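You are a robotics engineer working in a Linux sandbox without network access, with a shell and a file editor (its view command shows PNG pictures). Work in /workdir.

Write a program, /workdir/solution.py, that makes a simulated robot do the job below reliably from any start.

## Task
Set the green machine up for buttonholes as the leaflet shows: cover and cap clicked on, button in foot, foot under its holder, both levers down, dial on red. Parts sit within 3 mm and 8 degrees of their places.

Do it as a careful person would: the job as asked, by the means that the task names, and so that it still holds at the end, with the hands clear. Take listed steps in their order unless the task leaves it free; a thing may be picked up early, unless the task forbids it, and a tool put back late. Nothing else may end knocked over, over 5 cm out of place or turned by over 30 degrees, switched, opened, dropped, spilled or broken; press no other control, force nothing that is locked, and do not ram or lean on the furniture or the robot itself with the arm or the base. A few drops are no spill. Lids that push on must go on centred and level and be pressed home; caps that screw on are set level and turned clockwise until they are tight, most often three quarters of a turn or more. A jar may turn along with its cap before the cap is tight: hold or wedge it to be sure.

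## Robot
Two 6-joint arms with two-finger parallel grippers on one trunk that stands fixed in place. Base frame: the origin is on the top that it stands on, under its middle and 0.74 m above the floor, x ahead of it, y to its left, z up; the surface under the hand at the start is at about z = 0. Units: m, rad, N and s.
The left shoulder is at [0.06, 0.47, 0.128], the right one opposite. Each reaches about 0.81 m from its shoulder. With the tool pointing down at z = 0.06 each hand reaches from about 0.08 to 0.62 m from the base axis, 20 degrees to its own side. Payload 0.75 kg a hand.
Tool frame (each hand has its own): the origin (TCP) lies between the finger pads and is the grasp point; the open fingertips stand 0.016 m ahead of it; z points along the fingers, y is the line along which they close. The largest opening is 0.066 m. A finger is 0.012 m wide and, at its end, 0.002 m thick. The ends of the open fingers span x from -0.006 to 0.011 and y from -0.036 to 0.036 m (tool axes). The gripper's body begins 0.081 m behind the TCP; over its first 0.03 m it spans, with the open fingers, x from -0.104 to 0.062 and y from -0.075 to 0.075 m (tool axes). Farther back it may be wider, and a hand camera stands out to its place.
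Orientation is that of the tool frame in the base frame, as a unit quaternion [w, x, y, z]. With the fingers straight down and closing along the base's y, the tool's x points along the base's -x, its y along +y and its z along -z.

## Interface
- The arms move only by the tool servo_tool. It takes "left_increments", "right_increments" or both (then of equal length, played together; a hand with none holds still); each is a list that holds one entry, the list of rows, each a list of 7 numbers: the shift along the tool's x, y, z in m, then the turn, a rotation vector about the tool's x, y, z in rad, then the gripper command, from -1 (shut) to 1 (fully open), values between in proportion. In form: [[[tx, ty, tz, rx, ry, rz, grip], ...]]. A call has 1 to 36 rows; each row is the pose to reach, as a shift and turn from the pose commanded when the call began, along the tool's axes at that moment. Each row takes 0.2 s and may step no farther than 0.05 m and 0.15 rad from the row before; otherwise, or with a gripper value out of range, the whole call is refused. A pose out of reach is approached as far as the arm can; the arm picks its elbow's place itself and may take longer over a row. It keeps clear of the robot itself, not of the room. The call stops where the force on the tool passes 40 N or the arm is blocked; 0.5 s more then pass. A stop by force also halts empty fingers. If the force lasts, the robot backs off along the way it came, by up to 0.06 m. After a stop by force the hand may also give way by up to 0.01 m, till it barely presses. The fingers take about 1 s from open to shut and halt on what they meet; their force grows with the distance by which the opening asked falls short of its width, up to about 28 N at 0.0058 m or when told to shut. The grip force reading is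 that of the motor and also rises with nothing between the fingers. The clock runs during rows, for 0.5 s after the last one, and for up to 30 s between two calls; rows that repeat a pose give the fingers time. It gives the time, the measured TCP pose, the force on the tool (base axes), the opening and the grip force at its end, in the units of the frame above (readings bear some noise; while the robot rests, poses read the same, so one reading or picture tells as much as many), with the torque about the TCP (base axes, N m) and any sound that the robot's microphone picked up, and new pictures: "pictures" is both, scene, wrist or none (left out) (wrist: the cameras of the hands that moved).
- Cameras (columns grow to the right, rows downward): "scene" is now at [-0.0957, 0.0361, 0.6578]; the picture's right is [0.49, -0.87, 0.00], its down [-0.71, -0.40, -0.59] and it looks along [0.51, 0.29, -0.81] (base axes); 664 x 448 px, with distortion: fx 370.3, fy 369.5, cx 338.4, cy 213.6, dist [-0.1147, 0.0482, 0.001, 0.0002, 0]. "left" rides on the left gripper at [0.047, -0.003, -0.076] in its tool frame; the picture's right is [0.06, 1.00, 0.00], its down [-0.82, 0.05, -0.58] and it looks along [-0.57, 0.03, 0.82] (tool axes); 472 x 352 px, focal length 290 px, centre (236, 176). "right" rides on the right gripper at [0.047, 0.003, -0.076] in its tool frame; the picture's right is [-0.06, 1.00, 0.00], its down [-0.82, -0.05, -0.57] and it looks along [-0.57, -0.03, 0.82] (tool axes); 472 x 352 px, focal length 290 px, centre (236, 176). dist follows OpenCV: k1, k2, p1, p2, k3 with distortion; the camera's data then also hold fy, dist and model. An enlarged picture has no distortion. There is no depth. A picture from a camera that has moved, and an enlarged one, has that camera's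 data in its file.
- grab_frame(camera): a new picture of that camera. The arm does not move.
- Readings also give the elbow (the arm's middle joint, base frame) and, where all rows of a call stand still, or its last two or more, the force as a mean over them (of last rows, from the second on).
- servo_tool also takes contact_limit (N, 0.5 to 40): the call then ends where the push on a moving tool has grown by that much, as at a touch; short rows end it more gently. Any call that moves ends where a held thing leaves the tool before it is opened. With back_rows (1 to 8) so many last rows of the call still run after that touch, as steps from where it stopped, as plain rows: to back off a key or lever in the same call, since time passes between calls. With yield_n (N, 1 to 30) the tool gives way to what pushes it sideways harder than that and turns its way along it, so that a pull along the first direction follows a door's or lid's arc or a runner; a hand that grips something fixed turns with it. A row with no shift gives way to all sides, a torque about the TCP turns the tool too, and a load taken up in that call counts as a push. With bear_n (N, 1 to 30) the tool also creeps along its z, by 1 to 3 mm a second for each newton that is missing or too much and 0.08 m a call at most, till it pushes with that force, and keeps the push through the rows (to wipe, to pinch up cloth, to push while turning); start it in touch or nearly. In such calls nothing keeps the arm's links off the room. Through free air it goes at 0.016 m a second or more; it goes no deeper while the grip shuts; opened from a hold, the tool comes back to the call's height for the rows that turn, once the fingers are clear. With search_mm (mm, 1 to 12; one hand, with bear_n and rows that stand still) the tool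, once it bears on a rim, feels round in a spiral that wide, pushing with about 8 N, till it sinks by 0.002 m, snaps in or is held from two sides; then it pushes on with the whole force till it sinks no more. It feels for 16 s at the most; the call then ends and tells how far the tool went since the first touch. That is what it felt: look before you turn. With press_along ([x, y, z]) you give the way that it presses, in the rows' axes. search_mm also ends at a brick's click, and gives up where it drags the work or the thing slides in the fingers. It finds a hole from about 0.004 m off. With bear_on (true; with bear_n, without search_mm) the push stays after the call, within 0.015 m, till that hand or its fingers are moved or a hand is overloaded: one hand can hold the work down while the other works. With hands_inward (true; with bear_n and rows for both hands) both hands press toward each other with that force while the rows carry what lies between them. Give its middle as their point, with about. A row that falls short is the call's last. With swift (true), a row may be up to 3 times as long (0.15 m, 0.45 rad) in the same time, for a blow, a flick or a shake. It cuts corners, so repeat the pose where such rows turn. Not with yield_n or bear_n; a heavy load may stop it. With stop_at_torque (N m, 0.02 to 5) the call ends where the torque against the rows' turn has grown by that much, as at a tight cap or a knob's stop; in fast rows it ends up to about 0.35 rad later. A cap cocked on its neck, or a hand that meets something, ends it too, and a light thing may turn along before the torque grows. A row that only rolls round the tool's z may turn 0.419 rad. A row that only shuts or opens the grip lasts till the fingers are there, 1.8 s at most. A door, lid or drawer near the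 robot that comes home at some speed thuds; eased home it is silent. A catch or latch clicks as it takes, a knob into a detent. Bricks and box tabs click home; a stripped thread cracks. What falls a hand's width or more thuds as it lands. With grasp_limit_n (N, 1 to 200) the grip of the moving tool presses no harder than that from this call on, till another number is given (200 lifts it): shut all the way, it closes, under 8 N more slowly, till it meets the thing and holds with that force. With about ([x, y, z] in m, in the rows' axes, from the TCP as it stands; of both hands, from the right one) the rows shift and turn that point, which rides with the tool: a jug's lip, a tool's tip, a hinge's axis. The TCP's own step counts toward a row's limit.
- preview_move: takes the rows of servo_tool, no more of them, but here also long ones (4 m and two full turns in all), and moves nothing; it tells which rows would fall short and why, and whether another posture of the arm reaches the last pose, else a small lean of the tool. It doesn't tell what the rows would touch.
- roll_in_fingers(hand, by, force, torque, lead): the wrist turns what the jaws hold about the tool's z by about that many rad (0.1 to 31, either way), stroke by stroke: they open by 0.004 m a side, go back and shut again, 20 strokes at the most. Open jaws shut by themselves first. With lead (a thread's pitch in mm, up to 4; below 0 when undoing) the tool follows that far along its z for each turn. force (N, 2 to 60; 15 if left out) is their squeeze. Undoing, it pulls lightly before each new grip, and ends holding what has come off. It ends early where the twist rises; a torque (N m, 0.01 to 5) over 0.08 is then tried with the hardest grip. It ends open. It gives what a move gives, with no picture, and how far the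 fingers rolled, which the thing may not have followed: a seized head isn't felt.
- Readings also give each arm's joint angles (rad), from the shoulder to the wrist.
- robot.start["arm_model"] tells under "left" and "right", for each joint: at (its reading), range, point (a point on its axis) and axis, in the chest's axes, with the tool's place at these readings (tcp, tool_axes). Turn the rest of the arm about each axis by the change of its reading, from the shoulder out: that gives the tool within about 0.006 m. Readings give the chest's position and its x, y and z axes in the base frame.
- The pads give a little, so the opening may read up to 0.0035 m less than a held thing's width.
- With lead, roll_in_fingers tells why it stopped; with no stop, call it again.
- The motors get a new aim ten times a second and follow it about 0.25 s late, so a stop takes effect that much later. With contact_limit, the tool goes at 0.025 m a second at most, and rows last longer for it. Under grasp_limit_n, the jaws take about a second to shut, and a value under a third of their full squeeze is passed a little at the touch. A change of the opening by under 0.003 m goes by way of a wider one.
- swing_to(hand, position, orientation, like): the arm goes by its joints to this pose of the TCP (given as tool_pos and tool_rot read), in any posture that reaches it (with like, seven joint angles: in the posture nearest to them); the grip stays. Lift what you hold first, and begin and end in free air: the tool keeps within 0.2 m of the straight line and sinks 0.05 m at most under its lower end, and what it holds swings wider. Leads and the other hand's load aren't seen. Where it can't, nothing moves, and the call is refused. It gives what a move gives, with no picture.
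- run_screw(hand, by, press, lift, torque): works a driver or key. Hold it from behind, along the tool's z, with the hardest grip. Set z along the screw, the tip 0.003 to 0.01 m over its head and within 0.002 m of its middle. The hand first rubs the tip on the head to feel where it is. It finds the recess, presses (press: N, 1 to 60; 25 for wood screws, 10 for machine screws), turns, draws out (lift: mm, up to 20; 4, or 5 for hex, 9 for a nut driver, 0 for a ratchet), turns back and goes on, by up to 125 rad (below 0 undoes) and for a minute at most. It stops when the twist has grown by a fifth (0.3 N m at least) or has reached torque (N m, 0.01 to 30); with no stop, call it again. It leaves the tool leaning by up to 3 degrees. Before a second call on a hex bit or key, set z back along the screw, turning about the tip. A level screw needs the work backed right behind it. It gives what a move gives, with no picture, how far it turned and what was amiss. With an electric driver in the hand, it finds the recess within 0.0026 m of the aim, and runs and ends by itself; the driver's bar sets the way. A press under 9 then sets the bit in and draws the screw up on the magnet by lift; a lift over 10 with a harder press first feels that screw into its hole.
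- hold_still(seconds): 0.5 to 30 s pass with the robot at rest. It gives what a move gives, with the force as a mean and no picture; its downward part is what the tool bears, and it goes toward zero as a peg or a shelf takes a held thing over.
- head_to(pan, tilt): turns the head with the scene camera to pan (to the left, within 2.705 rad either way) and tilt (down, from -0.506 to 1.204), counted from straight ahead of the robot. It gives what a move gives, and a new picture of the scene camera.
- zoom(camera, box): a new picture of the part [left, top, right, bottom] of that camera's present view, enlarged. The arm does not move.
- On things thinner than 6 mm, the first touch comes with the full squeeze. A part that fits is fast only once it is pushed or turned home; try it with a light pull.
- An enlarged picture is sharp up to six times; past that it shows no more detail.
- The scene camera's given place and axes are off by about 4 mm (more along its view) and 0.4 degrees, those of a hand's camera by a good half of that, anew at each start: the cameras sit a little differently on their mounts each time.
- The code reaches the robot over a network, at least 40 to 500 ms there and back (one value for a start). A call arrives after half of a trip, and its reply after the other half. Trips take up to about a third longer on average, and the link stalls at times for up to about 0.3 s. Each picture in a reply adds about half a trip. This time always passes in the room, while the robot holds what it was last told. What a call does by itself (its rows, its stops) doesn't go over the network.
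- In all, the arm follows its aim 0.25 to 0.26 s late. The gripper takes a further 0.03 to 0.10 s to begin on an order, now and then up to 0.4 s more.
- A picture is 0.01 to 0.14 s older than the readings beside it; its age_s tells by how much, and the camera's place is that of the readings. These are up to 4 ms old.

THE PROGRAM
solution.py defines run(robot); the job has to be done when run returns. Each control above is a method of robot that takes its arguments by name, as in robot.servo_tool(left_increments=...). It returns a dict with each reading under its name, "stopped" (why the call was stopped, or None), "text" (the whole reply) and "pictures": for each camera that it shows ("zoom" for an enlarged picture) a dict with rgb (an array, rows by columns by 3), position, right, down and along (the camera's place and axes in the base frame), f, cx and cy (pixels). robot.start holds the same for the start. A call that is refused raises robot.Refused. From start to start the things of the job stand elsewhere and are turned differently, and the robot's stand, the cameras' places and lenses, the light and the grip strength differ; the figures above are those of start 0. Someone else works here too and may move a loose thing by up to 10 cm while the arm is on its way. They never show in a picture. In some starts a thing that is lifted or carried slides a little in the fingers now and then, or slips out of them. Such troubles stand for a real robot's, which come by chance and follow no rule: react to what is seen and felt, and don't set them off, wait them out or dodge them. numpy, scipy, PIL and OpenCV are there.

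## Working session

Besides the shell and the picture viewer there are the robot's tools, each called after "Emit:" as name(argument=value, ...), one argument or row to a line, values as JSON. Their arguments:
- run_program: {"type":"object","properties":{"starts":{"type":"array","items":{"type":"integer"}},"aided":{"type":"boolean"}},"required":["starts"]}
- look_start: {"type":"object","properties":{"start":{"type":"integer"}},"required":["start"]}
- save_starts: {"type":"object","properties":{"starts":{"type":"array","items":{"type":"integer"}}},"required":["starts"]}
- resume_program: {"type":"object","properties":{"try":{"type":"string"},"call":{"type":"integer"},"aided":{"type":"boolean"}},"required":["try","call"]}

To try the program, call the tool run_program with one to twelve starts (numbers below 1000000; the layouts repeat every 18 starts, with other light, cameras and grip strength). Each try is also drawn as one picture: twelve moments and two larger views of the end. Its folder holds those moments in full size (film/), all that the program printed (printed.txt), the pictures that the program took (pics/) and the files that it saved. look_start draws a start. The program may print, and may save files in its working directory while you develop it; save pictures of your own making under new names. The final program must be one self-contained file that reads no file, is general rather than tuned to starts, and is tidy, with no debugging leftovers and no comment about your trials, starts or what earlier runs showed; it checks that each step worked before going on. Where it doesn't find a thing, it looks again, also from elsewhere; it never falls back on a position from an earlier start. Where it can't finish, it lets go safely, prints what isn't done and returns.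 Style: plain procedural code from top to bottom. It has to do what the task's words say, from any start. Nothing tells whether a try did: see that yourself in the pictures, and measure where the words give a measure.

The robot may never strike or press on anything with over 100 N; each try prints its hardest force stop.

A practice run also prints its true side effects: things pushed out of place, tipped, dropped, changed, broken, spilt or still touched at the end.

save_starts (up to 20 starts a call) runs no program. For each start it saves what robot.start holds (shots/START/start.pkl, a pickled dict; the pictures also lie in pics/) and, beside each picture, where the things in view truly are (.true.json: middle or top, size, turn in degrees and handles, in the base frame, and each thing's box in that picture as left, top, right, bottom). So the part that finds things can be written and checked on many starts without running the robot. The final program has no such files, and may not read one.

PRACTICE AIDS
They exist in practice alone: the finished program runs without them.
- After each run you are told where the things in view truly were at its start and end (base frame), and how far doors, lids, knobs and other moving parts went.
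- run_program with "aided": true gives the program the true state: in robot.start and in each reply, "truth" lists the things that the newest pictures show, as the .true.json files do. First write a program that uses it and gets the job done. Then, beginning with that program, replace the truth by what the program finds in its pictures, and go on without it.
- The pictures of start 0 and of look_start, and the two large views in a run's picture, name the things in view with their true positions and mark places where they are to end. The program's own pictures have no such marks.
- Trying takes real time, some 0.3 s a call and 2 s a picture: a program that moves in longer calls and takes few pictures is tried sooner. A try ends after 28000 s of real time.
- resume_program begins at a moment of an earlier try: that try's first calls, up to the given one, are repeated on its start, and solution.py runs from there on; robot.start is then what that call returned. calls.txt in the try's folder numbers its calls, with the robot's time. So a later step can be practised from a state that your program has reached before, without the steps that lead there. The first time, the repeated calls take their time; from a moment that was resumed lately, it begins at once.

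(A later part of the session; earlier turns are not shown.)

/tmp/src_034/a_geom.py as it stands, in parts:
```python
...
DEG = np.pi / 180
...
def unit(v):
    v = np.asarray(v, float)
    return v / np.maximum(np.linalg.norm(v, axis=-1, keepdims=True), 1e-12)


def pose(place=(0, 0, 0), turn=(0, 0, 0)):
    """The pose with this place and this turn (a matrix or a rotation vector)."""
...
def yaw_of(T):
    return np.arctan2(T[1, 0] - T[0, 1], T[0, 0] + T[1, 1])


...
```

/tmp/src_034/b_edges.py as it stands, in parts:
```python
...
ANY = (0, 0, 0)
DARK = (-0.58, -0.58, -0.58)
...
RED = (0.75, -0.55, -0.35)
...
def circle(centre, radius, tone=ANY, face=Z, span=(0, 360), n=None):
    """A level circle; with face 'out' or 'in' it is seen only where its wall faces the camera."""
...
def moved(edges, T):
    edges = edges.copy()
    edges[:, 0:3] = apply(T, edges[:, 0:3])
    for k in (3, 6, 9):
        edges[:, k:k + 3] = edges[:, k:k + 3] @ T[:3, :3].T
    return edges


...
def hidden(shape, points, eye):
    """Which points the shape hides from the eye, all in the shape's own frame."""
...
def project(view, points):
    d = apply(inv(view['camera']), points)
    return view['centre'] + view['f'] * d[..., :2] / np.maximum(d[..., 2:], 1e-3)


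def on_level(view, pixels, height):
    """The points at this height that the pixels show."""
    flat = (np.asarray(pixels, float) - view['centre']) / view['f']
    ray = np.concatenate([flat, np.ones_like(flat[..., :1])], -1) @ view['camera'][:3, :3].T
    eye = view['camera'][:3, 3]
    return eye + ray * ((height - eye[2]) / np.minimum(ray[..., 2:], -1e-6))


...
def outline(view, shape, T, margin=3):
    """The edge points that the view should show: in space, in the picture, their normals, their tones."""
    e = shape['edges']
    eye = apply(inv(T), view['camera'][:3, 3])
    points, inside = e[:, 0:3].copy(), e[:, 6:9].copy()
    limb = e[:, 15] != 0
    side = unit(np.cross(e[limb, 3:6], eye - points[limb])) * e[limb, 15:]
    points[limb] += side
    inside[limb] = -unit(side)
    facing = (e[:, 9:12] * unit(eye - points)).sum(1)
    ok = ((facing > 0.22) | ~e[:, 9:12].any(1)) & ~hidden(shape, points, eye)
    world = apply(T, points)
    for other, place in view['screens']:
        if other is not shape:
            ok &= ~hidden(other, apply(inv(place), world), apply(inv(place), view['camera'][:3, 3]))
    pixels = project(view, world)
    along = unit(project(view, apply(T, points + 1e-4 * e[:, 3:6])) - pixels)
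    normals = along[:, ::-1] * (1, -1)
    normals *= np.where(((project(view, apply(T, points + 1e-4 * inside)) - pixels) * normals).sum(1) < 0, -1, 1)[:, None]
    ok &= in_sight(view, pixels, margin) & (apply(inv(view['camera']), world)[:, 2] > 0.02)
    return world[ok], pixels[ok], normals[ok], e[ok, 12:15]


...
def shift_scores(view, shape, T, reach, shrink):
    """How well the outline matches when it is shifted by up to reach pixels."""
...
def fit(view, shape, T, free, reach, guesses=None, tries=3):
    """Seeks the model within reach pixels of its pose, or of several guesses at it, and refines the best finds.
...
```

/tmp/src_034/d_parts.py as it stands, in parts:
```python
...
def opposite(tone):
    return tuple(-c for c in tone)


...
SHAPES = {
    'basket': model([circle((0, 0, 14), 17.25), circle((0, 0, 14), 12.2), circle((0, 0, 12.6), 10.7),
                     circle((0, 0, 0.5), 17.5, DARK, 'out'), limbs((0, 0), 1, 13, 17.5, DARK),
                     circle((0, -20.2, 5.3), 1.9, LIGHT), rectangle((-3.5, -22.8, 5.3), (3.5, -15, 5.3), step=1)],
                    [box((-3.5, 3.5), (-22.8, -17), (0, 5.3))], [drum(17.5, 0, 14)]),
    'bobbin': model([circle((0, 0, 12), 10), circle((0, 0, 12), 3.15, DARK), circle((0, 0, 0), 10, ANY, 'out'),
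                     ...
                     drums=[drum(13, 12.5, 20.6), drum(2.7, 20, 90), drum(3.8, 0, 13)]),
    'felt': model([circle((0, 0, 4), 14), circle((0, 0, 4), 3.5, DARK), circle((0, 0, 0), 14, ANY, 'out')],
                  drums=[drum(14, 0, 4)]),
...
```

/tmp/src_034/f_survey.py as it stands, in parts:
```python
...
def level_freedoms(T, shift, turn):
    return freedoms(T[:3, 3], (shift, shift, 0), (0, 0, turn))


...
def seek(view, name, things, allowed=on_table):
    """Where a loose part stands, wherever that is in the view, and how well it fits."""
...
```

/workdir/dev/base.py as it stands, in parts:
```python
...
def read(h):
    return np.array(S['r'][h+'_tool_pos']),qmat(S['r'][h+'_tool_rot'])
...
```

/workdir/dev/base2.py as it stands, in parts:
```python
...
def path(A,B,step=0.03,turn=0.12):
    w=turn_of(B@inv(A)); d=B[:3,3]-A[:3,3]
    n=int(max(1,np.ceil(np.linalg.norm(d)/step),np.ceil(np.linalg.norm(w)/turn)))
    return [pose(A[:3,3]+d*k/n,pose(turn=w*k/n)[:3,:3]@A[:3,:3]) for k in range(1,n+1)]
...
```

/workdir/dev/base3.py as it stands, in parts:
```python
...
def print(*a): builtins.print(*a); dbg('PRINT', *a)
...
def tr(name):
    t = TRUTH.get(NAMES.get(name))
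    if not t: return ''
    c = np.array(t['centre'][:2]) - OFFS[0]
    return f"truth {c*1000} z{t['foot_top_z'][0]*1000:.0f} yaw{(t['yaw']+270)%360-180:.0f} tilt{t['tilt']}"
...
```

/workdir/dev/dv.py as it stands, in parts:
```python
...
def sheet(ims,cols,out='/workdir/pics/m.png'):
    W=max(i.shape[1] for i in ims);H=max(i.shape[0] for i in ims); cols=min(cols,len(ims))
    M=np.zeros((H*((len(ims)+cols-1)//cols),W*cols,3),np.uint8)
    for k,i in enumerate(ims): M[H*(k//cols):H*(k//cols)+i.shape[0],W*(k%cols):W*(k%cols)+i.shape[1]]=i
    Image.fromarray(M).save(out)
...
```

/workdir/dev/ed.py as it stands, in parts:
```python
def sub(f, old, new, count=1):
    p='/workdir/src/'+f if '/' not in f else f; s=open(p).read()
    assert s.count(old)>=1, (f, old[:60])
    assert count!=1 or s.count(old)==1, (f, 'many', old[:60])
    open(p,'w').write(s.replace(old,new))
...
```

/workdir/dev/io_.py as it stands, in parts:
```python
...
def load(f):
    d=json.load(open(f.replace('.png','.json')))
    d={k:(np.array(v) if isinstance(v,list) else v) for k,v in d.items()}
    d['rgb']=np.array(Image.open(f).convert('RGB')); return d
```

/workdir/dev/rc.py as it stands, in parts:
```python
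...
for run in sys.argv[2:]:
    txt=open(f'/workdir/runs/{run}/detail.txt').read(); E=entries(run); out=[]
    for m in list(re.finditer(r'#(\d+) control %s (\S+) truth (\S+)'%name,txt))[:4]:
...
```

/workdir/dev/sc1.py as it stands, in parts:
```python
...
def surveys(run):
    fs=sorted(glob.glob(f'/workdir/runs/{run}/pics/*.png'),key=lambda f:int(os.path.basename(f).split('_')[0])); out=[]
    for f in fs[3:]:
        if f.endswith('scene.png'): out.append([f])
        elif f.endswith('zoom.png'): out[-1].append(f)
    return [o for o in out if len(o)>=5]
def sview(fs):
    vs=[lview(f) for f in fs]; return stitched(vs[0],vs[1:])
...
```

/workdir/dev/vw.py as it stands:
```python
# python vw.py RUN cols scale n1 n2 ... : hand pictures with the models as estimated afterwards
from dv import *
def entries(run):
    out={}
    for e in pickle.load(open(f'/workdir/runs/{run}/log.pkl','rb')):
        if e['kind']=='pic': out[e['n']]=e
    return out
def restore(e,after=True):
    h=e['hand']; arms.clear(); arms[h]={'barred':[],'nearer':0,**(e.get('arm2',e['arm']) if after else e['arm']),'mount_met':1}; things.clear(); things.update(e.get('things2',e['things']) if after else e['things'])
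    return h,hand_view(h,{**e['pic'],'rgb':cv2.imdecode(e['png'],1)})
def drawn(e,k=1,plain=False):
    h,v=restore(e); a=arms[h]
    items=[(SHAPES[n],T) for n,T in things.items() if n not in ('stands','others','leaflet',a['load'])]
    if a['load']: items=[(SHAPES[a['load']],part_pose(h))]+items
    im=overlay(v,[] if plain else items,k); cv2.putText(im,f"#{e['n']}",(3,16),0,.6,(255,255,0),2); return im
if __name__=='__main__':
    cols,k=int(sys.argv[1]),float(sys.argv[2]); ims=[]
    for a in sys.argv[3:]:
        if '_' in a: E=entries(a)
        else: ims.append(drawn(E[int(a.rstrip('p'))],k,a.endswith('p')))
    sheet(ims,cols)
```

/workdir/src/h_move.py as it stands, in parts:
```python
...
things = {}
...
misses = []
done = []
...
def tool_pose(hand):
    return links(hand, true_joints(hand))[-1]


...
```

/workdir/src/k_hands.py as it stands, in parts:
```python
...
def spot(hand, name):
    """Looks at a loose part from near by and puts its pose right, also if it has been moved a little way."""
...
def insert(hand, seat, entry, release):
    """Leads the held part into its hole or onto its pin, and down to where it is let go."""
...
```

```bash
cd /workdir; grep -h "sight felt" runs/03[234]*/detail.txt | awk '{print $4, $(NF-2)}' | sort -n | awk '{printf "%s/%s ", $1,$2} END{print ""}' | fold -w 200; for n in basket bobbin cover cam spindle reel cap foot button; do echo -n "$n: "; grep -h "sight $n" runs/03[34]*/detail.txt | awk '{print $4}' | sort -n | awk '{a[NR]=$1} END{print NR, a[1],a[2],a[3],a[4],a[5],a[6], "p10",a[int(NR*0.1)], "p25",a[int(NR*0.25)], "med", a[int(NR/2)]}'; done
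```

```text
0.36/z14 0.39/z0 0.39/z0 0.41/z14 0.42/z0 0.42/z0 0.42/z14 0.44/z14 0.44/z14 0.44/z14 0.45/z14 0.48/z14 0.48/z14 0.48/z14 0.50/z14 0.54/z14 0.55/z14 0.57/z14 0.58/z0 0.58/z14 0.62/z14 0.63/z14 0.64/z1
4 0.65/z14 0.66/z14 0.67/z0 0.68/z14 0.69/z14 0.70/z14 0.70/z14 0.70/z14 0.71/z0 0.71/z14 0.71/z14 0.71/z14 0.71/z14 0.71/z14 0.71/z14 0.71/z14 0.72/z0 0.72/z14 0.72/z14 0.73/z0 0.73/z14 0.73/z14 0.73
/z14 0.73/z14 0.73/z14 0.73/z14 0.74/z0 0.74/z0 0.75/z0 0.75/z0 0.75/z14 0.75/z14 0.76/z0 0.76/z0 0.76/z0 0.76/z0 0.76/z0 0.76/z0 0.76/z0 0.76/z0 0.76/z0 0.76/z0 0.76/z0 0.76/z0 0.76/z0 0.76/z0 0.76/z
0 0.76/z0 0.76/z0 0.76/z0 0.76/z14 0.76/z14 0.77/z0 0.77/z0 0.77/z0 0.77/z0 0.77/z0 0.77/z0 0.77/z0 0.77/z0 0.77/z0 0.77/z0 0.77/z0 0.77/z0 0.77/z0 0.77/z0 0.77/z14 0.77/z14 0.78/z0 0.78/z0 0.78/z0 0.
78/z0 0.78/z0 0.78/z14 0.78/z14 0.79/z0 0.79/z0 0.79/z0 0.79/z0 0.79/z0 0.79/z14 0.79/z14 0.80/z0 0.82/z14 0.82/z14 0.82/z14 0.83/z0 0.84/z0 0.84/z14 0.84/z14 0.85/z0 0.85/z14 0.86/z0 0.87/z0 0.88/z0 
0.88/z0 0.89/z0 0.89/z14 
basket: 89 0.70 0.71 0.71 0.72 0.72 0.73 p10 0.74 p25 0.77 med 0.81
bobbin: 75 0.09 0.09 0.66 0.66 0.67 0.67 p10 0.67 p25 0.72 med 0.76
cover: 74 0.66 0.68 0.69 0.69 0.71 0.72 p10 0.72 p25 0.74 med 0.81
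cam: 79 0.57 0.62 0.62 0.63 0.64 0.66 p10 0.66 p25 0.71 med 0.77
spindle: 129 0.20 0.20 0.27 0.27 0.37 0.37 p10 0.43 p25 0.66 med 0.74
reel: 93 0.08 0.62 0.63 0.64 0.64 0.64 p10 0.67 p25 0.72 med 0.78
cap: 66 0.63 0.63 0.68 0.69 0.70 0.70 p10 0.70 p25 0.73 med 0.77
foot: 169 0.64 0.67 0.68 0.68 0.70 0.70 p10 0.72 p25 0.75 med 0.79
button: 36 0.71 0.72 0.75 0.75 0.77 0.78 p10 0.75 p25 0.78 med 0.80
```

```bash
cd /workdir; grep "sight spindle 0.[0-5]" runs/03[34]*/detail.txt | cut -c1-170; cat > dev/sg.py <<'E'
# offline rerun of the first sight of a part on logged pictures: sg.py NAME below RUN...
from vw import *
import re,dv
name,thr=sys.argv[1],float(sys.argv[2])
for run in sys.argv[3:]:
    txt=open(f'/workdir/runs/{run}/detail.txt').read(); E=None; seen=set()
    for m in re.finditer(r'#(\d+) sight %s (\S+) .*? at \[(.*?)\] (.*)'%name,txt):
        if m[1] in seen: continue
        seen.add(m[1])
        if float(m[2])>=thr: continue
        E=E or entries(run); e=E[int(m[1])]; h,v=restore(e,False)
        dv.done[:]=[]; dv.misses.clear()
        keep=dv.hand_view; dv.hand_view=lambda hand:v; _s=dv.sight; mets=[]
        def s(hand,view,n,*a,**k):
            r=_s(hand,view,n,*a,**k); mets.append((n[:2],round(r,2))); return r
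        dv.sight=s; t0=tool_pose(h)
        try: dv.spot(h,name); r=(things[name][:3,3]*1000).round(1)
        except Trouble as t: r=str(t)
        dv.hand_view=keep; dv.sight=_s
        print(run,m[1],'old',m[2],'| new',mets,r,'dtool',((tool_pose(h)-t0)[:3,3]*1000).round(1),m[4][m[4].find('truth'):][:30],flush=True)
E
sed -n 1,48p dev/base3.py
```

```text
runs/033_start32/detail.txt:  #55 sight spindle 0.59 tool [0.3 0.2 0.1] 0.1 at [192.7 -28.9   0. ] 60 truth [191.5 -27.9] z0 yaw174 tilt0
runs/033_start32/detail.txt:  #71 sight spindle 0.57 tool [-0.1  0.3  0.2] 0.1 at [192.9 -31.9   0. ] -0 truth [191.5 -29.9] z0 yaw108 tilt0
runs/033_start7/detail.txt:  #41 sight spindle 0.57 tool [-0.1  0.  -0.3] 0.1 at [188.7 -28.9   0. ] 30 truth [188.9 -30.8] z0 yaw59 tilt0
runs/033_start7/detail.txt:  #53 sight spindle 0.37 tool [0. 0. 0.] 0.0 at [488.5 486.5   0. ] 0 truth [ 513.9 -192.8] z-11 yaw-158 tilt99
runs/033_start7/detail.txt:  #53 sight spindle 0.37 tool [0. 0. 0.] 0.0 at [488.5 486.5   0. ] 0 truth [ 513.9 -192.8] z-11 yaw-158 tilt99
runs/033_start7/detail.txt:  #65 sight spindle 0.27 tool [0. 0. 0.] 0.0 at [ 9.8 41.3  0. ] 0 truth [ 513.9 -192.8] z-11 yaw-158 tilt99
runs/033_start7/detail.txt:  #65 sight spindle 0.27 tool [0. 0. 0.] 0.0 at [ 9.8 41.3  0. ] 0 truth [ 513.9 -192.8] z-11 yaw-158 tilt99
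runs/033_start7/detail.txt:  #72 sight spindle 0.40 tool [0. 0. 0.] 0.0 at [203.6 193.7   0. ] 0 truth [ 513.9 -192.8] z-11 yaw-158 tilt99
runs/033_start7/detail.txt:  #72 sight spindle 0.40 tool [0. 0. 0.] 0.0 at [203.6 193.7   0. ] 0 truth [ 513.9 -192.8] z-11 yaw-158 tilt99
runs/033_start7/detail.txt:  #79 sight spindle 0.20 tool [0. 0. 0.] 0.0 at [486.8 360.1   0. ] 0 truth [ 513.9 -192.8] z-11 yaw-158 tilt99
runs/033_start7/detail.txt:  #79 sight spindle 0.20 tool [0. 0. 0.] 0.0 at [486.8 360.1   0. ] 0 truth [ 513.9 -192.8] z-11 yaw-158 tilt99
runs/033_start7/detail.txt:  #87 sight spindle 0.43 tool [0. 0. 0.] 0.0 at [496.4 315.7   0. ] 0 truth [ 513.9 -192.8] z-11 yaw-158 tilt99
runs/033_start7/detail.txt:  #87 sight spindle 0.43 tool [0. 0. 0.] 0.0 at [496.4 315.7   0. ] 0 truth [ 513.9 -192.8] z-11 yaw-158 tilt99
runs/033_start7/detail.txt:  #94 sight spindle 0.39 tool [0. 0. 0.] 0.0 at [257.7  95.9   0. ] 0 truth [ 513.9 -192.8] z-11 yaw-158 tilt99
runs/033_start7/detail.txt:  #94 sight spindle 0.39 tool [0. 0. 0.] 0.0 at [257.7  95.9   0. ] 0 truth [ 513.9 -192.8] z-11 yaw-158 tilt99
runs/034_start28/detail.txt:  #44 sight spindle 0.51 tool [-0.   0.  -0.4] 0.1 at [191. -28.   0.] 30 truth [190.4 -27.3] z0 yaw-168 tilt0
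runs/034_start30/detail.txt:  #49 sight spindle 0.58 tool [-0.1  0.1 -0.5] 0.1 at [192.4 -28.5   0. ] 60 truth [191.8 -29.5] z0 yaw95 tilt0


import pickle, time, traceback, builtins
np.set_printoptions(suppress=True, precision=1, linewidth=200)
LOG = []
TRUTH = {}
NAMES={'basket':'black bobbin basket','bobbin':'plastic bobbin','cover':'smoked well cover','cam':'yellow buttonhole cam','spindle':'long spool spindle','felt':'red felt washer','reel':'silk reel','cap':'reel cap','foot':'grey sliding foot','button':'coat button','rest':'small parts rest'}
NPIC = [0]; SAID = set(); CALLS = [0]
DETAIL = open('detail.txt', 'w')
def dbg(*a): builtins.print(*a, file=DETAIL, flush=True)
def print(*a): builtins.print(*a); dbg('PRINT', *a)
_tr = take_readings
def take_readings(reply):
    LAST[0] = reply
    odd = [l for l in (reply.get('text') or '').split('\n') if l and not l.startswith(('t:', 'left_', 'right_', 'chest', 'head', 'left joints', 'right joints')) and 'truth' not in l and 'camera' not in l and 'picture' not in l and l.strip() != 'taken' and l not in SAID]
    SAID.update(l for l in odd if 'so far' in l)
    if odd: dbg('    !', reply.get('t'), ' | '.join(odd)[:330])
    truth = reply.get('truth') or []
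    truth = truth if isinstance(truth, dict) else {t['name']: t for t in truth}
    for n, full in NAMES.items():
        if full in truth and full in TRUTH and n != CUR[0] and np.linalg.norm(np.subtract(truth[full]['centre'], TRUTH[full]['centre'])) > 0.003 and n not in done:
            print(f"MOVED {n} during {CUR[0]} t={reply.get('t')} from {np.array(TRUTH[full]['centre'])*1000} {TRUTH[full]['yaw']} to {np.array(truth[full]['centre'])*1000} {truth[full]['yaw']} tilt {truth[full].get('tilt')}")
    TRUTH.update(truth)
    return _tr(reply)
LAST = [None]; CUR = [None]
_command = command
def command(hand, aims):
    e = dict(kind='cmd', hand=hand, q0=arms[hand]['q'], aims=np.array(aims)); LOG.append(e)
    try: return _command(hand, aims)
    finally: e.update(q=arms[hand]['q'], stopped=LAST[0].get('stopped'), gap=arms[hand]['gap'], text=LAST[0].get('text'))
_hand_view = hand_view
def hand_view(hand, picture=None):
    if picture is not None:
        v = _hand_view(hand, picture); dbg('mount', hand, round(arms[hand]['mount_met'], 2), (apply(inv(arms[hand]['mount']), TIP) - apply(inv(MOUNT[hand]), TIP)) * 1000); return v
    reply = take_readings(robot.grab_frame(camera=hand))
    picture = reply['pictures'][hand]
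    ok, jpg = cv2.imencode('.png', picture['rgb'])
    LOG.append(dict(kind='pic', n=NPIC[0], hand=hand, png=jpg, pic={k: v for k, v in picture.items() if k != 'rgb'}, arm={k: v for k, v in arms[hand].items()}, things=dict(things), truth=dict(TRUTH), t=reply.get('t'), machine=SHAPES['machine']['edges'], done=list(done)))
    NPIC[0] += 1
    return _hand_view(hand, picture)
def after(hand):
    e = next(e for e in LOG[::-1] if e['kind'] == 'pic'); e['arm2'] = dict(arms[hand]); e['things2'] = dict(things)
def tr(name):
    t = TRUTH.get(NAMES.get(name))
    if not t: return ''
    c = np.array(t['centre'][:2]) - OFFS[0]
    return f"truth {c*1000} z{t['foot_top_z'][0]*1000:.0f} yaw{(t['yaw']+270)%360-180:.0f} tilt{t['tilt']}"
OFFS = [np.zeros(2)]
```

```bash
cd /workdir/dev; python vw.py 3 1.0 034_start28 44 44p 034_start30 49 033_start32 55 71 033_start7 41 2>&1 | tail -3; grep -B6 -A3 "#44 sight spindle" ../runs/034_start28/detail.txt | cut -c1-170
```

```text
  #41 feel 0.78 gap 24.3 d [-0.   0.1 -0.7] [-0.1 -0.6 -0. ] at [194.  -32.   30.4] yaw30 tilt1.6 truth [193.4 -31.3] z31 yaw-169 tilt2
  over [190.3 -31.1   3.5] tilt 0.3
  down [189.9 -30.8   0.6] tilt 0.2
  release [189.9 -30.8   0.6] tilt 0.2
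  #42 sight spindle 0.80 tool [-0.6 -0.  -0.5] 0.1 at [189.9 -28.5   0. ] 30 truth [190.4 -27.3] z0 yaw-168 tilt0
  #43 sight spindle 0.77 tool [-0.2 -1.2 -0.1] 0.7 at [190.6 -27.8   0. ] 30 truth [190.4 -27.3] z0 yaw-168 tilt0
  #44 sight spindle 0.51 tool [-0.   0.  -0.4] 0.1 at [191. -28.   0.] 30 truth [190.4 -27.3] z0 yaw-168 tilt0
  #45 feel 0.60 gap 24.3 d [-0.9  0.2  1.9] [-0.1  0.5 -0.1] at [193.4 -26.3  29.7] yaw30 tilt0.4 truth [193.4 -27.3] z32 yaw-167 tilt1
  took spindle ('right', True) lean -25
  #46 feel 0.59 gap 24.3 d [ 0.5 -0.2 -2. ] [ 0.2 -0.6  0.1] at [ 361.6 -121.7  260.5] yaw165 tilt1.0 truth [ 362.4 -120.3] z257 yaw-32 tilt1
```

View /workdir/pics/m.png

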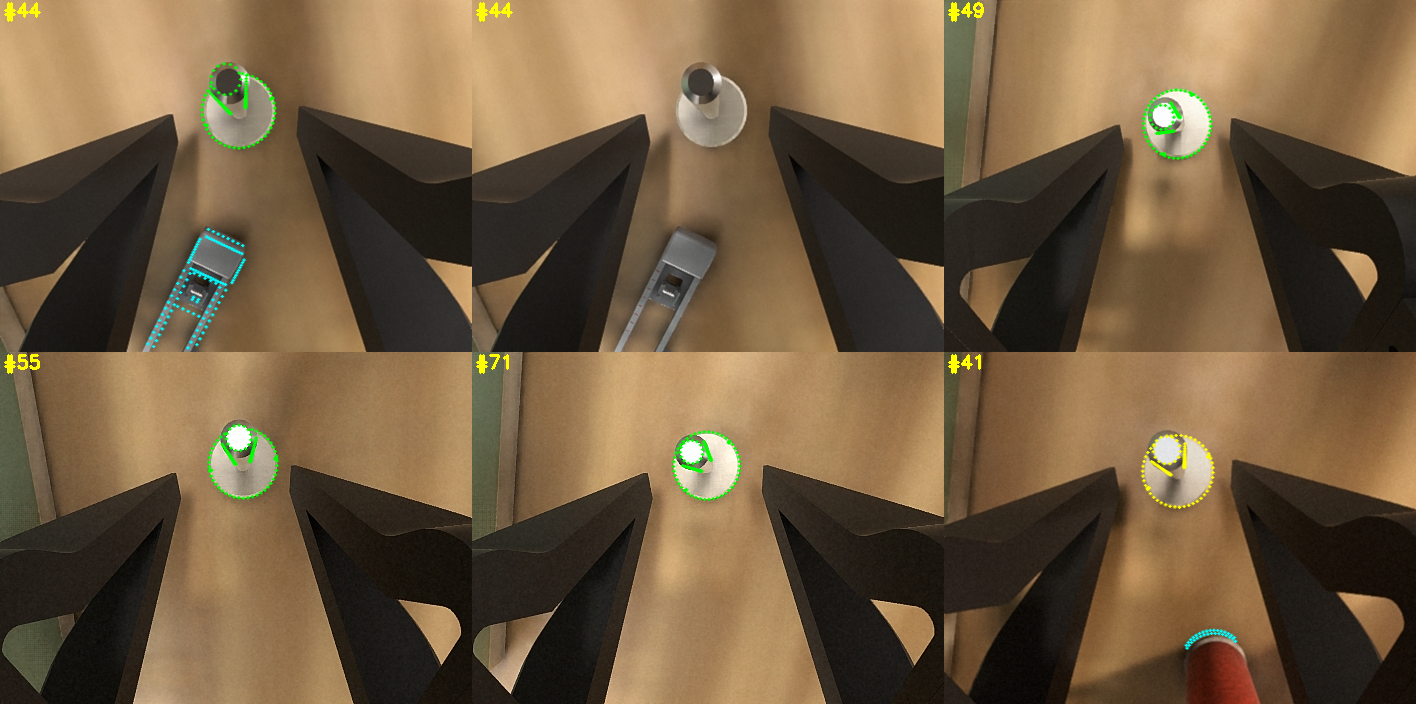

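```bash
cd /workdir/dev; cat sc1.py sc3.py; sed -n 49,57p base3.py; sed -n 100,140p base3.py; grep -h MOVED ../runs/0[23]*/printed.txt | grep -v "tilt [1-9]" | awk '{print $2}' | sort | uniq -c
```

```text
# python sc1.py RUN name [k] : the k-th survey view of a run, seek scores
from dv import *
def surveys(run):
    fs=sorted(glob.glob(f'/workdir/runs/{run}/pics/*.png'),key=lambda f:int(os.path.basename(f).split('_')[0])); out=[]
    for f in fs[3:]:
        if f.endswith('scene.png'): out.append([f])
        elif f.endswith('zoom.png'): out[-1].append(f)
    return [o for o in out if len(o)>=5]
def sview(fs):
    vs=[lview(f) for f in fs]; return stitched(vs[0],vs[1:])
if __name__=='__main__':
    run,name=sys.argv[1:3]; L=pickle.load(open(f'/workdir/runs/{run}/log.pkl','rb')); th=next(e for e in L if e['kind']=='step')['things']
    th={k:v for k,v in th.items() if k not in('stands','others')}; ims=[]
    for fs in surveys(run)[:int(sys.argv[3])]:
        v=sview(fs); T,m=seek(v,name,th); print(os.path.basename(fs[0]),round(m,2),T is not None and show(T))
        if T is not None:
            c=cropped(v,SHAPES[name],T,40); ims.append(overlay(c,[(SHAPES[name],T)],2)); print(colour_map(v,name)[tuple(np.round(patch_pixels(v,name,T)).astype(int).T[::-1])], shown({**c,'screens':[(SHAPES[o],P) for o,P in th.items() if o!=name]},SHAPES[name],T))
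    sheet(ims,4)
from sc1 import *
run,name,x,y=sys.argv[1],sys.argv[2],float(sys.argv[3]),float(sys.argv[4])
L=pickle.load(open(f'/workdir/runs/{run}/log.pkl','rb')); th=next(e for e in L if e['kind']=='step')['things']
th={k:v for k,v in th.items() if k not in('stands','others')}
fs=surveys(run)[0]; v=sview(fs); T0=pose((x,y,0))
T,m=seek(v,name,th); print(m,T is not None and show(T))
c=cropped(v,SHAPES[name],T0,60); T,met=fit(c,SHAPES[name],T0,level_freedoms(T0,0.005,0),20)[:2]; print(met,show(T))
px=np.round(patch_pixels(v,name,T)).astype(int); print(colour_map(v,name)[px[:,1],px[:,0]], v['rgb'][px[:,1],px[:,0]])
sheet([cv2.resize(v['rgb'],None,fx=.7,fy=.7),overlay(c,[(SHAPES[name],T)],3)],2)
_ff = find_fixtures
def find_fixtures():
    v = _ff(); m = things['machine'][:2, 3]
    OFFS[0] = np.array([0.3038, 0.0321]) + np.round((m - (0.3038, 0.0321)) / 0.05) * 0.05 - m
    dbg('machine', show(things['machine']), 'offs', OFFS[0] * 1000); return v
_fp = find_parts
def find_parts(view, names, *a):
    _fp(view, names, *a); names and dbg('  find', [(n, (things[n][:3, 3] * 1000).round().tolist() if n in things else None) for n in names])
_sight = sight
def gone(view, name):
    METS.clear(); r = _gone(view, name)
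    if r: dbg('  gone', name, METS, tr(name))
    return r
_rc = read_control
def read_control(hand, name):
    r = _rc(hand, name); after(hand)
    full = {'lifter': 'cream lifter lever', 'trip': 'red trip lever', 'dial': 'green pattern dial'}[name]
    dbg(f"  #{NPIC[0]-1} control {name} {r if r is None else round(r, 3)} truth {TRUTH.get(full, {}).get('now')}"); return r
_ds = do_step
def do_step(name, attempt):
    CUR[0] = name; dbg('==', name, 'call', CALLS[0], 'attempt', attempt)
    LOG.append(dict(kind='step', name=name, call=CALLS[0], attempt=attempt, arms={h: {**a, 'barred': list(a['barred'])} for h, a in arms.items()}, things=dict(things), done=list(done), machine=SHAPES['machine']['edges'], offs=OFFS[0], settings=dict(settings)))
    _ds(name, attempt)
class Counting:
    def __init__(s, r): s.r = r
    def __getattr__(s, k):
        v = getattr(s.r, k)
        if k in ('start', 'Refused'): return v
        def call(**kw): CALLS[0] += 1; return v(**kw)
        return call
def resume(given, run_dir, step):
    global robot
    robot = Counting(given)
    e = next(e for e in pickle.load(open(f'/workdir/runs/{run_dir}/log.pkl', 'rb')) if e['kind'] == 'step' and e['name'] == step)
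    arms.update(e['arms']); things.update(e['things']); done[:] = e['done']; SHAPES['machine'] = {**SHAPES['machine'], 'edges': e['machine']}; OFFS[0] = e['offs']; CALLS[0] = e['call']
    for a in arms.values(): a.setdefault('barred', []); a.setdefault('nearer', 0); a.setdefault('mount_met', 1)
    take_readings(given.start)
    settings.update(e.get('settings', dict.fromkeys(CONTROLS, 0)))
def show(T): return f"{(T[:3,3]*1000).round(1)} {np.degrees(turn_of(T)).round(1)}"
_run = run
def run(given):
    try: _run(Counting(given))
    except Exception: print(traceback.format_exc())
    finally: pickle.dump(LOG, open('log.pkl', 'wb'))

def rest_of(given, run_dir, step, last=None):
    try:
        resume(given, run_dir, step)
        del STEPS[STEPS.index(last or STEPS[-1]) + 1:]
        do_steps()
      4 button
      1 cam
      1 cap
      2 reel
      5 rest
```

```bash
cd /workdir; grep  MOVED runs/0[23]*/printed.txt | grep "rest\|button\|felt" | cut -c1-200
```

```text
runs/028_start13/printed.txt:MOVED button during felt t=602.7 from [385. 272.  17.] -80.0 to [385. 266.  17.] -80.0 tilt 0
runs/028_start13/printed.txt:MOVED rest during felt t=602.7 from [374. 333.  10.] -80.0 to [374. 327.  10.] -80.0 tilt 0
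runs/028_start13/printed.txt:MOVED rest during button t=1094.5 from [374. 327.  10.] -80.0 to [368. 331.  10.] -82.0 tilt 0
runs/028_start3/printed.txt:MOVED button during felt t=756.7 from [378. 278.  17.] -87.0 to [381. 277.  17.] -87.0 tilt 0
runs/028_start3/printed.txt:MOVED rest during felt t=756.7 from [375. 340.  10.] -87.0 to [379. 339.  10.] -87.0 tilt 0
runs/030_start21/printed.txt:MOVED button during felt t=552.3 from [378. 278.  17.] -87.0 to [394. 280.  17.] -76.0 tilt 0
runs/030_start21/printed.txt:MOVED rest during felt t=552.3 from [375. 340.  10.] -87.0 to [383. 342.  10.] -72.0 tilt 0
runs/030_start34/printed.txt:MOVED button during felt t=552.5 from [433. 254.  17.] -90.0 to [435. 251.  17.] -90.0 tilt 0
runs/030_start34/printed.txt:MOVED rest during felt t=552.5 from [433. 316.  10.] -90.0 to [435. 313.  10.] -90.0 tilt 0
```

```bash
cd /workdir/dev; cp -r ../src /tmp/src_034b; python - <<'E'
from ed import *
sub('b_edges.py',"""    facing = (e[:, 9:12] * unit(eye - points)).sum(1)
    ok = ((facing > 0.22) | ~e[:, 9:12].any(1)) & ~hidden(shape, points, eye)
""","""    facing, end_on = ((e[:, k:k + 3] * unit(eye - points)).sum(1) for k in (9, 3))
    ok = ((facing > 0.22) | ~e[:, 9:12].any(1)) & (np.abs(end_on) < 0.97) & ~hidden(shape, points, eye)
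""")
sub('d_parts.py',"circle((0, 0, 4), 3.5, DARK), circle((0, 0, 0), 14, ANY, 'out')]","circle((0, 0, 4), 3.5, opposite(RED)), circle((0, 0, 0), 14, ANY, 'out')]")
E
python sg.py spindle 0.7 034_start28 034_start30 033_start32 | cut -c1-200; python sg.py felt 0.7 034_start28 034_start40 034_start30 034_start7 033_start32 | cut -c1-220
cat > rs.py <<'E'
from sc1 import *
import time
OFFR={'felt':0,'button':0.0623}
def rest_under(view,name,place):
    shape={**SHAPES['rest'],'edges':moved(SHAPES['rest']['edges'],pose((0,OFFR[name],0)))}
    shape['boxes']=[b+(0,OFFR[name],0) for b in shape['boxes']]
    tries=[pose(place*(1,1,0),Z*a*DEG) for a in range(0,360,3)]
    tries.sort(key=lambda T:-shift_scores(view,shape,T,4,2).max())
    return max((fit(view,shape,T,level_freedoms(T,0.002,0.03),6,tries=1)[:2] for T in tries[:4]),key=lambda f:f[1])
for run in sys.argv[1:]:
    L=pickle.load(open(f'/workdir/runs/{run}/log.pkl','rb')); th=next(e for e in L if e['kind']=='step')['things']; tr=next(e for e in L if e['kind']=='pic')['truth']
    th={k:v for k,v in th.items() if k not in('stands','others')}
    v=sview(surveys(run)[0]); v['screens']=[(SHAPES[o],T) for o,T in th.items() if o!='rest']
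    out=[]
    for name in ('felt','button'):
        T,m=seek(v,name,th)
        if T is None: out.append((name,None)); continue
        place=on_level(v,project(v,T[:3,3]),0.014); t=time.time()
        R,met=rest_under(v,name,place)
        out.append((name,round(m,2),round(T[2,3]*1000),round(met,2),round(np.degrees(yaw_of(R))),round(time.time()-t,1)))
    fal=[round(rest_under(v,'felt',th[n][:3,3])[1],2) for n in ('cam','cap','bobbin','cover','foot') if n in th]
    print(run,out,'true yaw',(tr['small parts rest']['yaw']+270)%360-180,'false',fal,flush=True)
E
python rs.py $(cd ../runs; ls -d 034*)
```

```text
034_start28 39 old 0.63 | new [('sp', 0.67)] [352.2 492.    0. ] dtool [ 0.2 -0.  -0.4] truth [352.4 490.7] z0 yaw161 
034_start28 44 old 0.51 | new [('sp', 0.68)] [190.7 -28.4   0. ] dtool [-0.  -0.1  0.6] truth [190.4 -27.3] z0 yaw-168
034_start30 43 old 0.69 | new [('sp', 0.78)] [279.  389.7   0. ] dtool [-0.1  0.6 -0.5] truth [277.8 387.5] z0 yaw46 t
034_start30 49 old 0.58 | new [('sp', 0.84)] [192.1 -28.8   0. ] dtool [-0.1  0.1  0. ] truth [191.8 -29.5] z0 yaw95 t
033_start32 50 old 0.67 | new [('sp', 0.74)] [289.2 225.5   0. ] dtool [ 0.   0.2 -0.3] truth [290.5 225.1] z0 yaw114 
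033_start32 53 old 0.67 | new [('sp', 0.75)] [190.5 -27.3   0. ] dtool [-0.4  0.7 -0.9] truth [191.5 -27.9] z0 yaw174 
033_start32 55 old 0.59 | new [('sp', 0.87)] [192.7 -28.9   0. ] dtool [0.3 0.2 0.2] truth [191.5 -27.9] z0 yaw174 
033_start32 71 old 0.57 | new [('sp', 0.83)] [192.9 -31.9   0. ] dtool [-0.1  0.3  0.2] truth [191.5 -29.9] z0 yaw108 
034_start28 49 old 0.36 | new [('fe', 0.34), ('fe', 0.74)] [460.8 361.   14. ] dtool [ 0.1 -0.1  0.9] truth [459.4 359.7] z14 yaw15 
034_start28 54 old 0.42 | new [('re', 0.0), ('fe', 0.83)] [189.6 -32.8   0. ] dtool [ 0.4 -0.5  3.4] truth [189.4 -31.3] z0 yaw14 t
034_start28 55 old 0.39 | new [('re', 0.15), ('fe', 0.42), ('fe', 0.42)] the felt is not where it was dtool [0. 0. 0.] truth [189.4 -31.3] z0 yaw14 t
034_start40 51 old 0.48 | new [('fe', 0.46), ('fe', 0.46)] the felt is not where it was dtool [0. 0. 0.] truth [449.1 298.6] z14 yaw-10
034_start40 52 old 0.50 | new [('fe', 0.42), ('fe', 0.42)] the felt is not where it was dtool [0. 0. 0.] truth [449.1 298.6] z14 yaw-10
034_start40 53 old 0.64 | new [('re', 0.76), ('fe', 0.63)] [446.3 298.2  14. ] dtool [ 0.2  0.1 -0. ] truth [449.1 298.6] z14 yaw-10
034_start40 54 old 0.55 | new [('re', 0.71), ('fe', 0.66)] [446.5 298.1  14. ] dtool [ 0.  -0.1  0. ] truth [449.1 298.6] z14 yaw-10
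033_start32 76 old 0.45 | new [('fe', 0.32), ('fe', 0.63)] [414.8 344.7  14. ] dtool [ 0.1 -0.   0.4] truth [415.5 343.1] z14 yaw1 t
033_start32 77 old 0.63 | new [('re', 0.87), ('fe', 0.68)] [414.  344.2  14. ] dtool [ 0.5  0.6 -0.1] truth [415.5 343.1] z14 yaw1 t
033_start32 78 old 0.57 | new [('re', 0.89), ('fe', 0.63)] [414.2 343.6  14. ] dtool [-0.1  0.1  0.1] truth [415.5 343.1] z14 yaw1 t
034_start25 [('felt', np.float32(0.61), 14, 0.57, 180, 3.7), ('button', np.float32(0.65), 14, 0.5, -1, 0.6)] true yaw 0.0 false [0.35, 0.35, 0.3, 0.23, 0.31]
034_start28 [('felt', np.float32(0.65), 14, 0.44, 13, 3.8), ('button', np.float32(0.66), 14, 0.49, 15, 0.7)] true yaw 15.0 false [0.19, 0.17, 0.19, 0.24, 0.27]
034_start30 [('felt', np.float32(0.62), 0, 0.32, 135, 4.1), ('button', np.float32(0.61), 14, 0.53, 3, 1.0)] true yaw 4.0 false [0.27, 0.2, 0.26, 0.3, 0.32]
034_start31 [('felt', np.float32(0.59), 14, 0.57, -170, 4.1), ('button', np.float32(0.66), 14, 0.52, 9, 0.8)] true yaw 10.0 false [0.23, 0.25, 0.29, 0.31, 0.27]
034_start32 [('felt', np.float32(0.69), 0, 0.44, 2, 3.0), ('button', np.float32(0.65), 14, 0.46, 1, 0.4)] true yaw 1.0 false [0.16, 0.24, 0.18, 0.29, 0.22]
034_start33 [('felt', np.float32(0.75), 0, 0.55, -163, 3.1), ('button', np.float32(0.67), 14, 0.51, 17, 0.6)] true yaw 17.0 false [0.18, 0.2, 0.22, 0.18, 0.26]
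034_start36 [('felt', np.float32(0.71), 0, 0.46, 9, 2.7), ('button', np.float32(0.5), 0, 0.5, 9, 0.8)] true yaw 9.0 false [0.41, 0.2, 0.28, 0.36, 0.23]
034_start37 [('felt', np.float32(0.73), 0, 0.57, 7, 4.1), ('button', np.float32(0.71), 14, 0.59, 9, 0.8)] true yaw 9.0 false [0.24, 0.14, 0.23, 0.42, 0.25]
034_start40 [('felt', np.float32(0.63), 0, 0.47, -9, 3.1), ('button', np.float32(0.61), 14, 0.46, -10, 0.4)] true yaw -10.0 false [0.25, 0.24, 0.22, 0.24, 0.26]
034_start41 [('felt', np.float32(0.56), 14, 0.55, 171, 3.1), ('button', np.float32(0.64), 14, 0.52, -9, 0.5)] true yaw -9.0 false [0.27, 0.23, 0.23, 0.2, 0.24]
034_start47 [('felt', np.float32(0.66), 0, 0.56, -177, 3.2), ('button', np.float32(0.65), 14, 0.48, 3, 0.7)] true yaw 3.0 false [0.39, 0.31, 0.24, 0.23, 0.26]
034_start7 [('felt', np.float32(0.7), 0, 0.57, 180, 4.4), ('button', np.float32(0.67), 14, 0.51, -1, 0.7)] true yaw 0.0 false [0.32, 0.36, 0.31, 0.3, 0.37]
```

```bash
cd /workdir/dev; cat > /tmp/a.py <<'E'
import sys; sys.path.insert(0,'/workdir/dev')
from sc1 import *
import vw
ims=[]
for run in ['034_start30','034_start33','034_start36','034_start40']:
    L=pickle.load(open(f'/workdir/runs/{run}/log.pkl','rb')); tr=next(e for e in L if e['kind']=='pic')['truth']
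    v=sview(surveys(run)[0]); c=np.array(tr['red felt washer']['centre']); u=project(v,c).astype(int)
    ims.append(cv2.resize(v['rgb'][max(u[1]-88,0):u[1]+88,u[0]-118:u[0]+118],None,fx=2,fy=2,interpolation=cv2.INTER_CUBIC))
E=vw.entries('034_start40'); ims+=[vw.drawn(E[51]),vw.drawn(E[53])]
sheet(ims,3)
E
python /tmp/a.py
```

```text
(no output)
```

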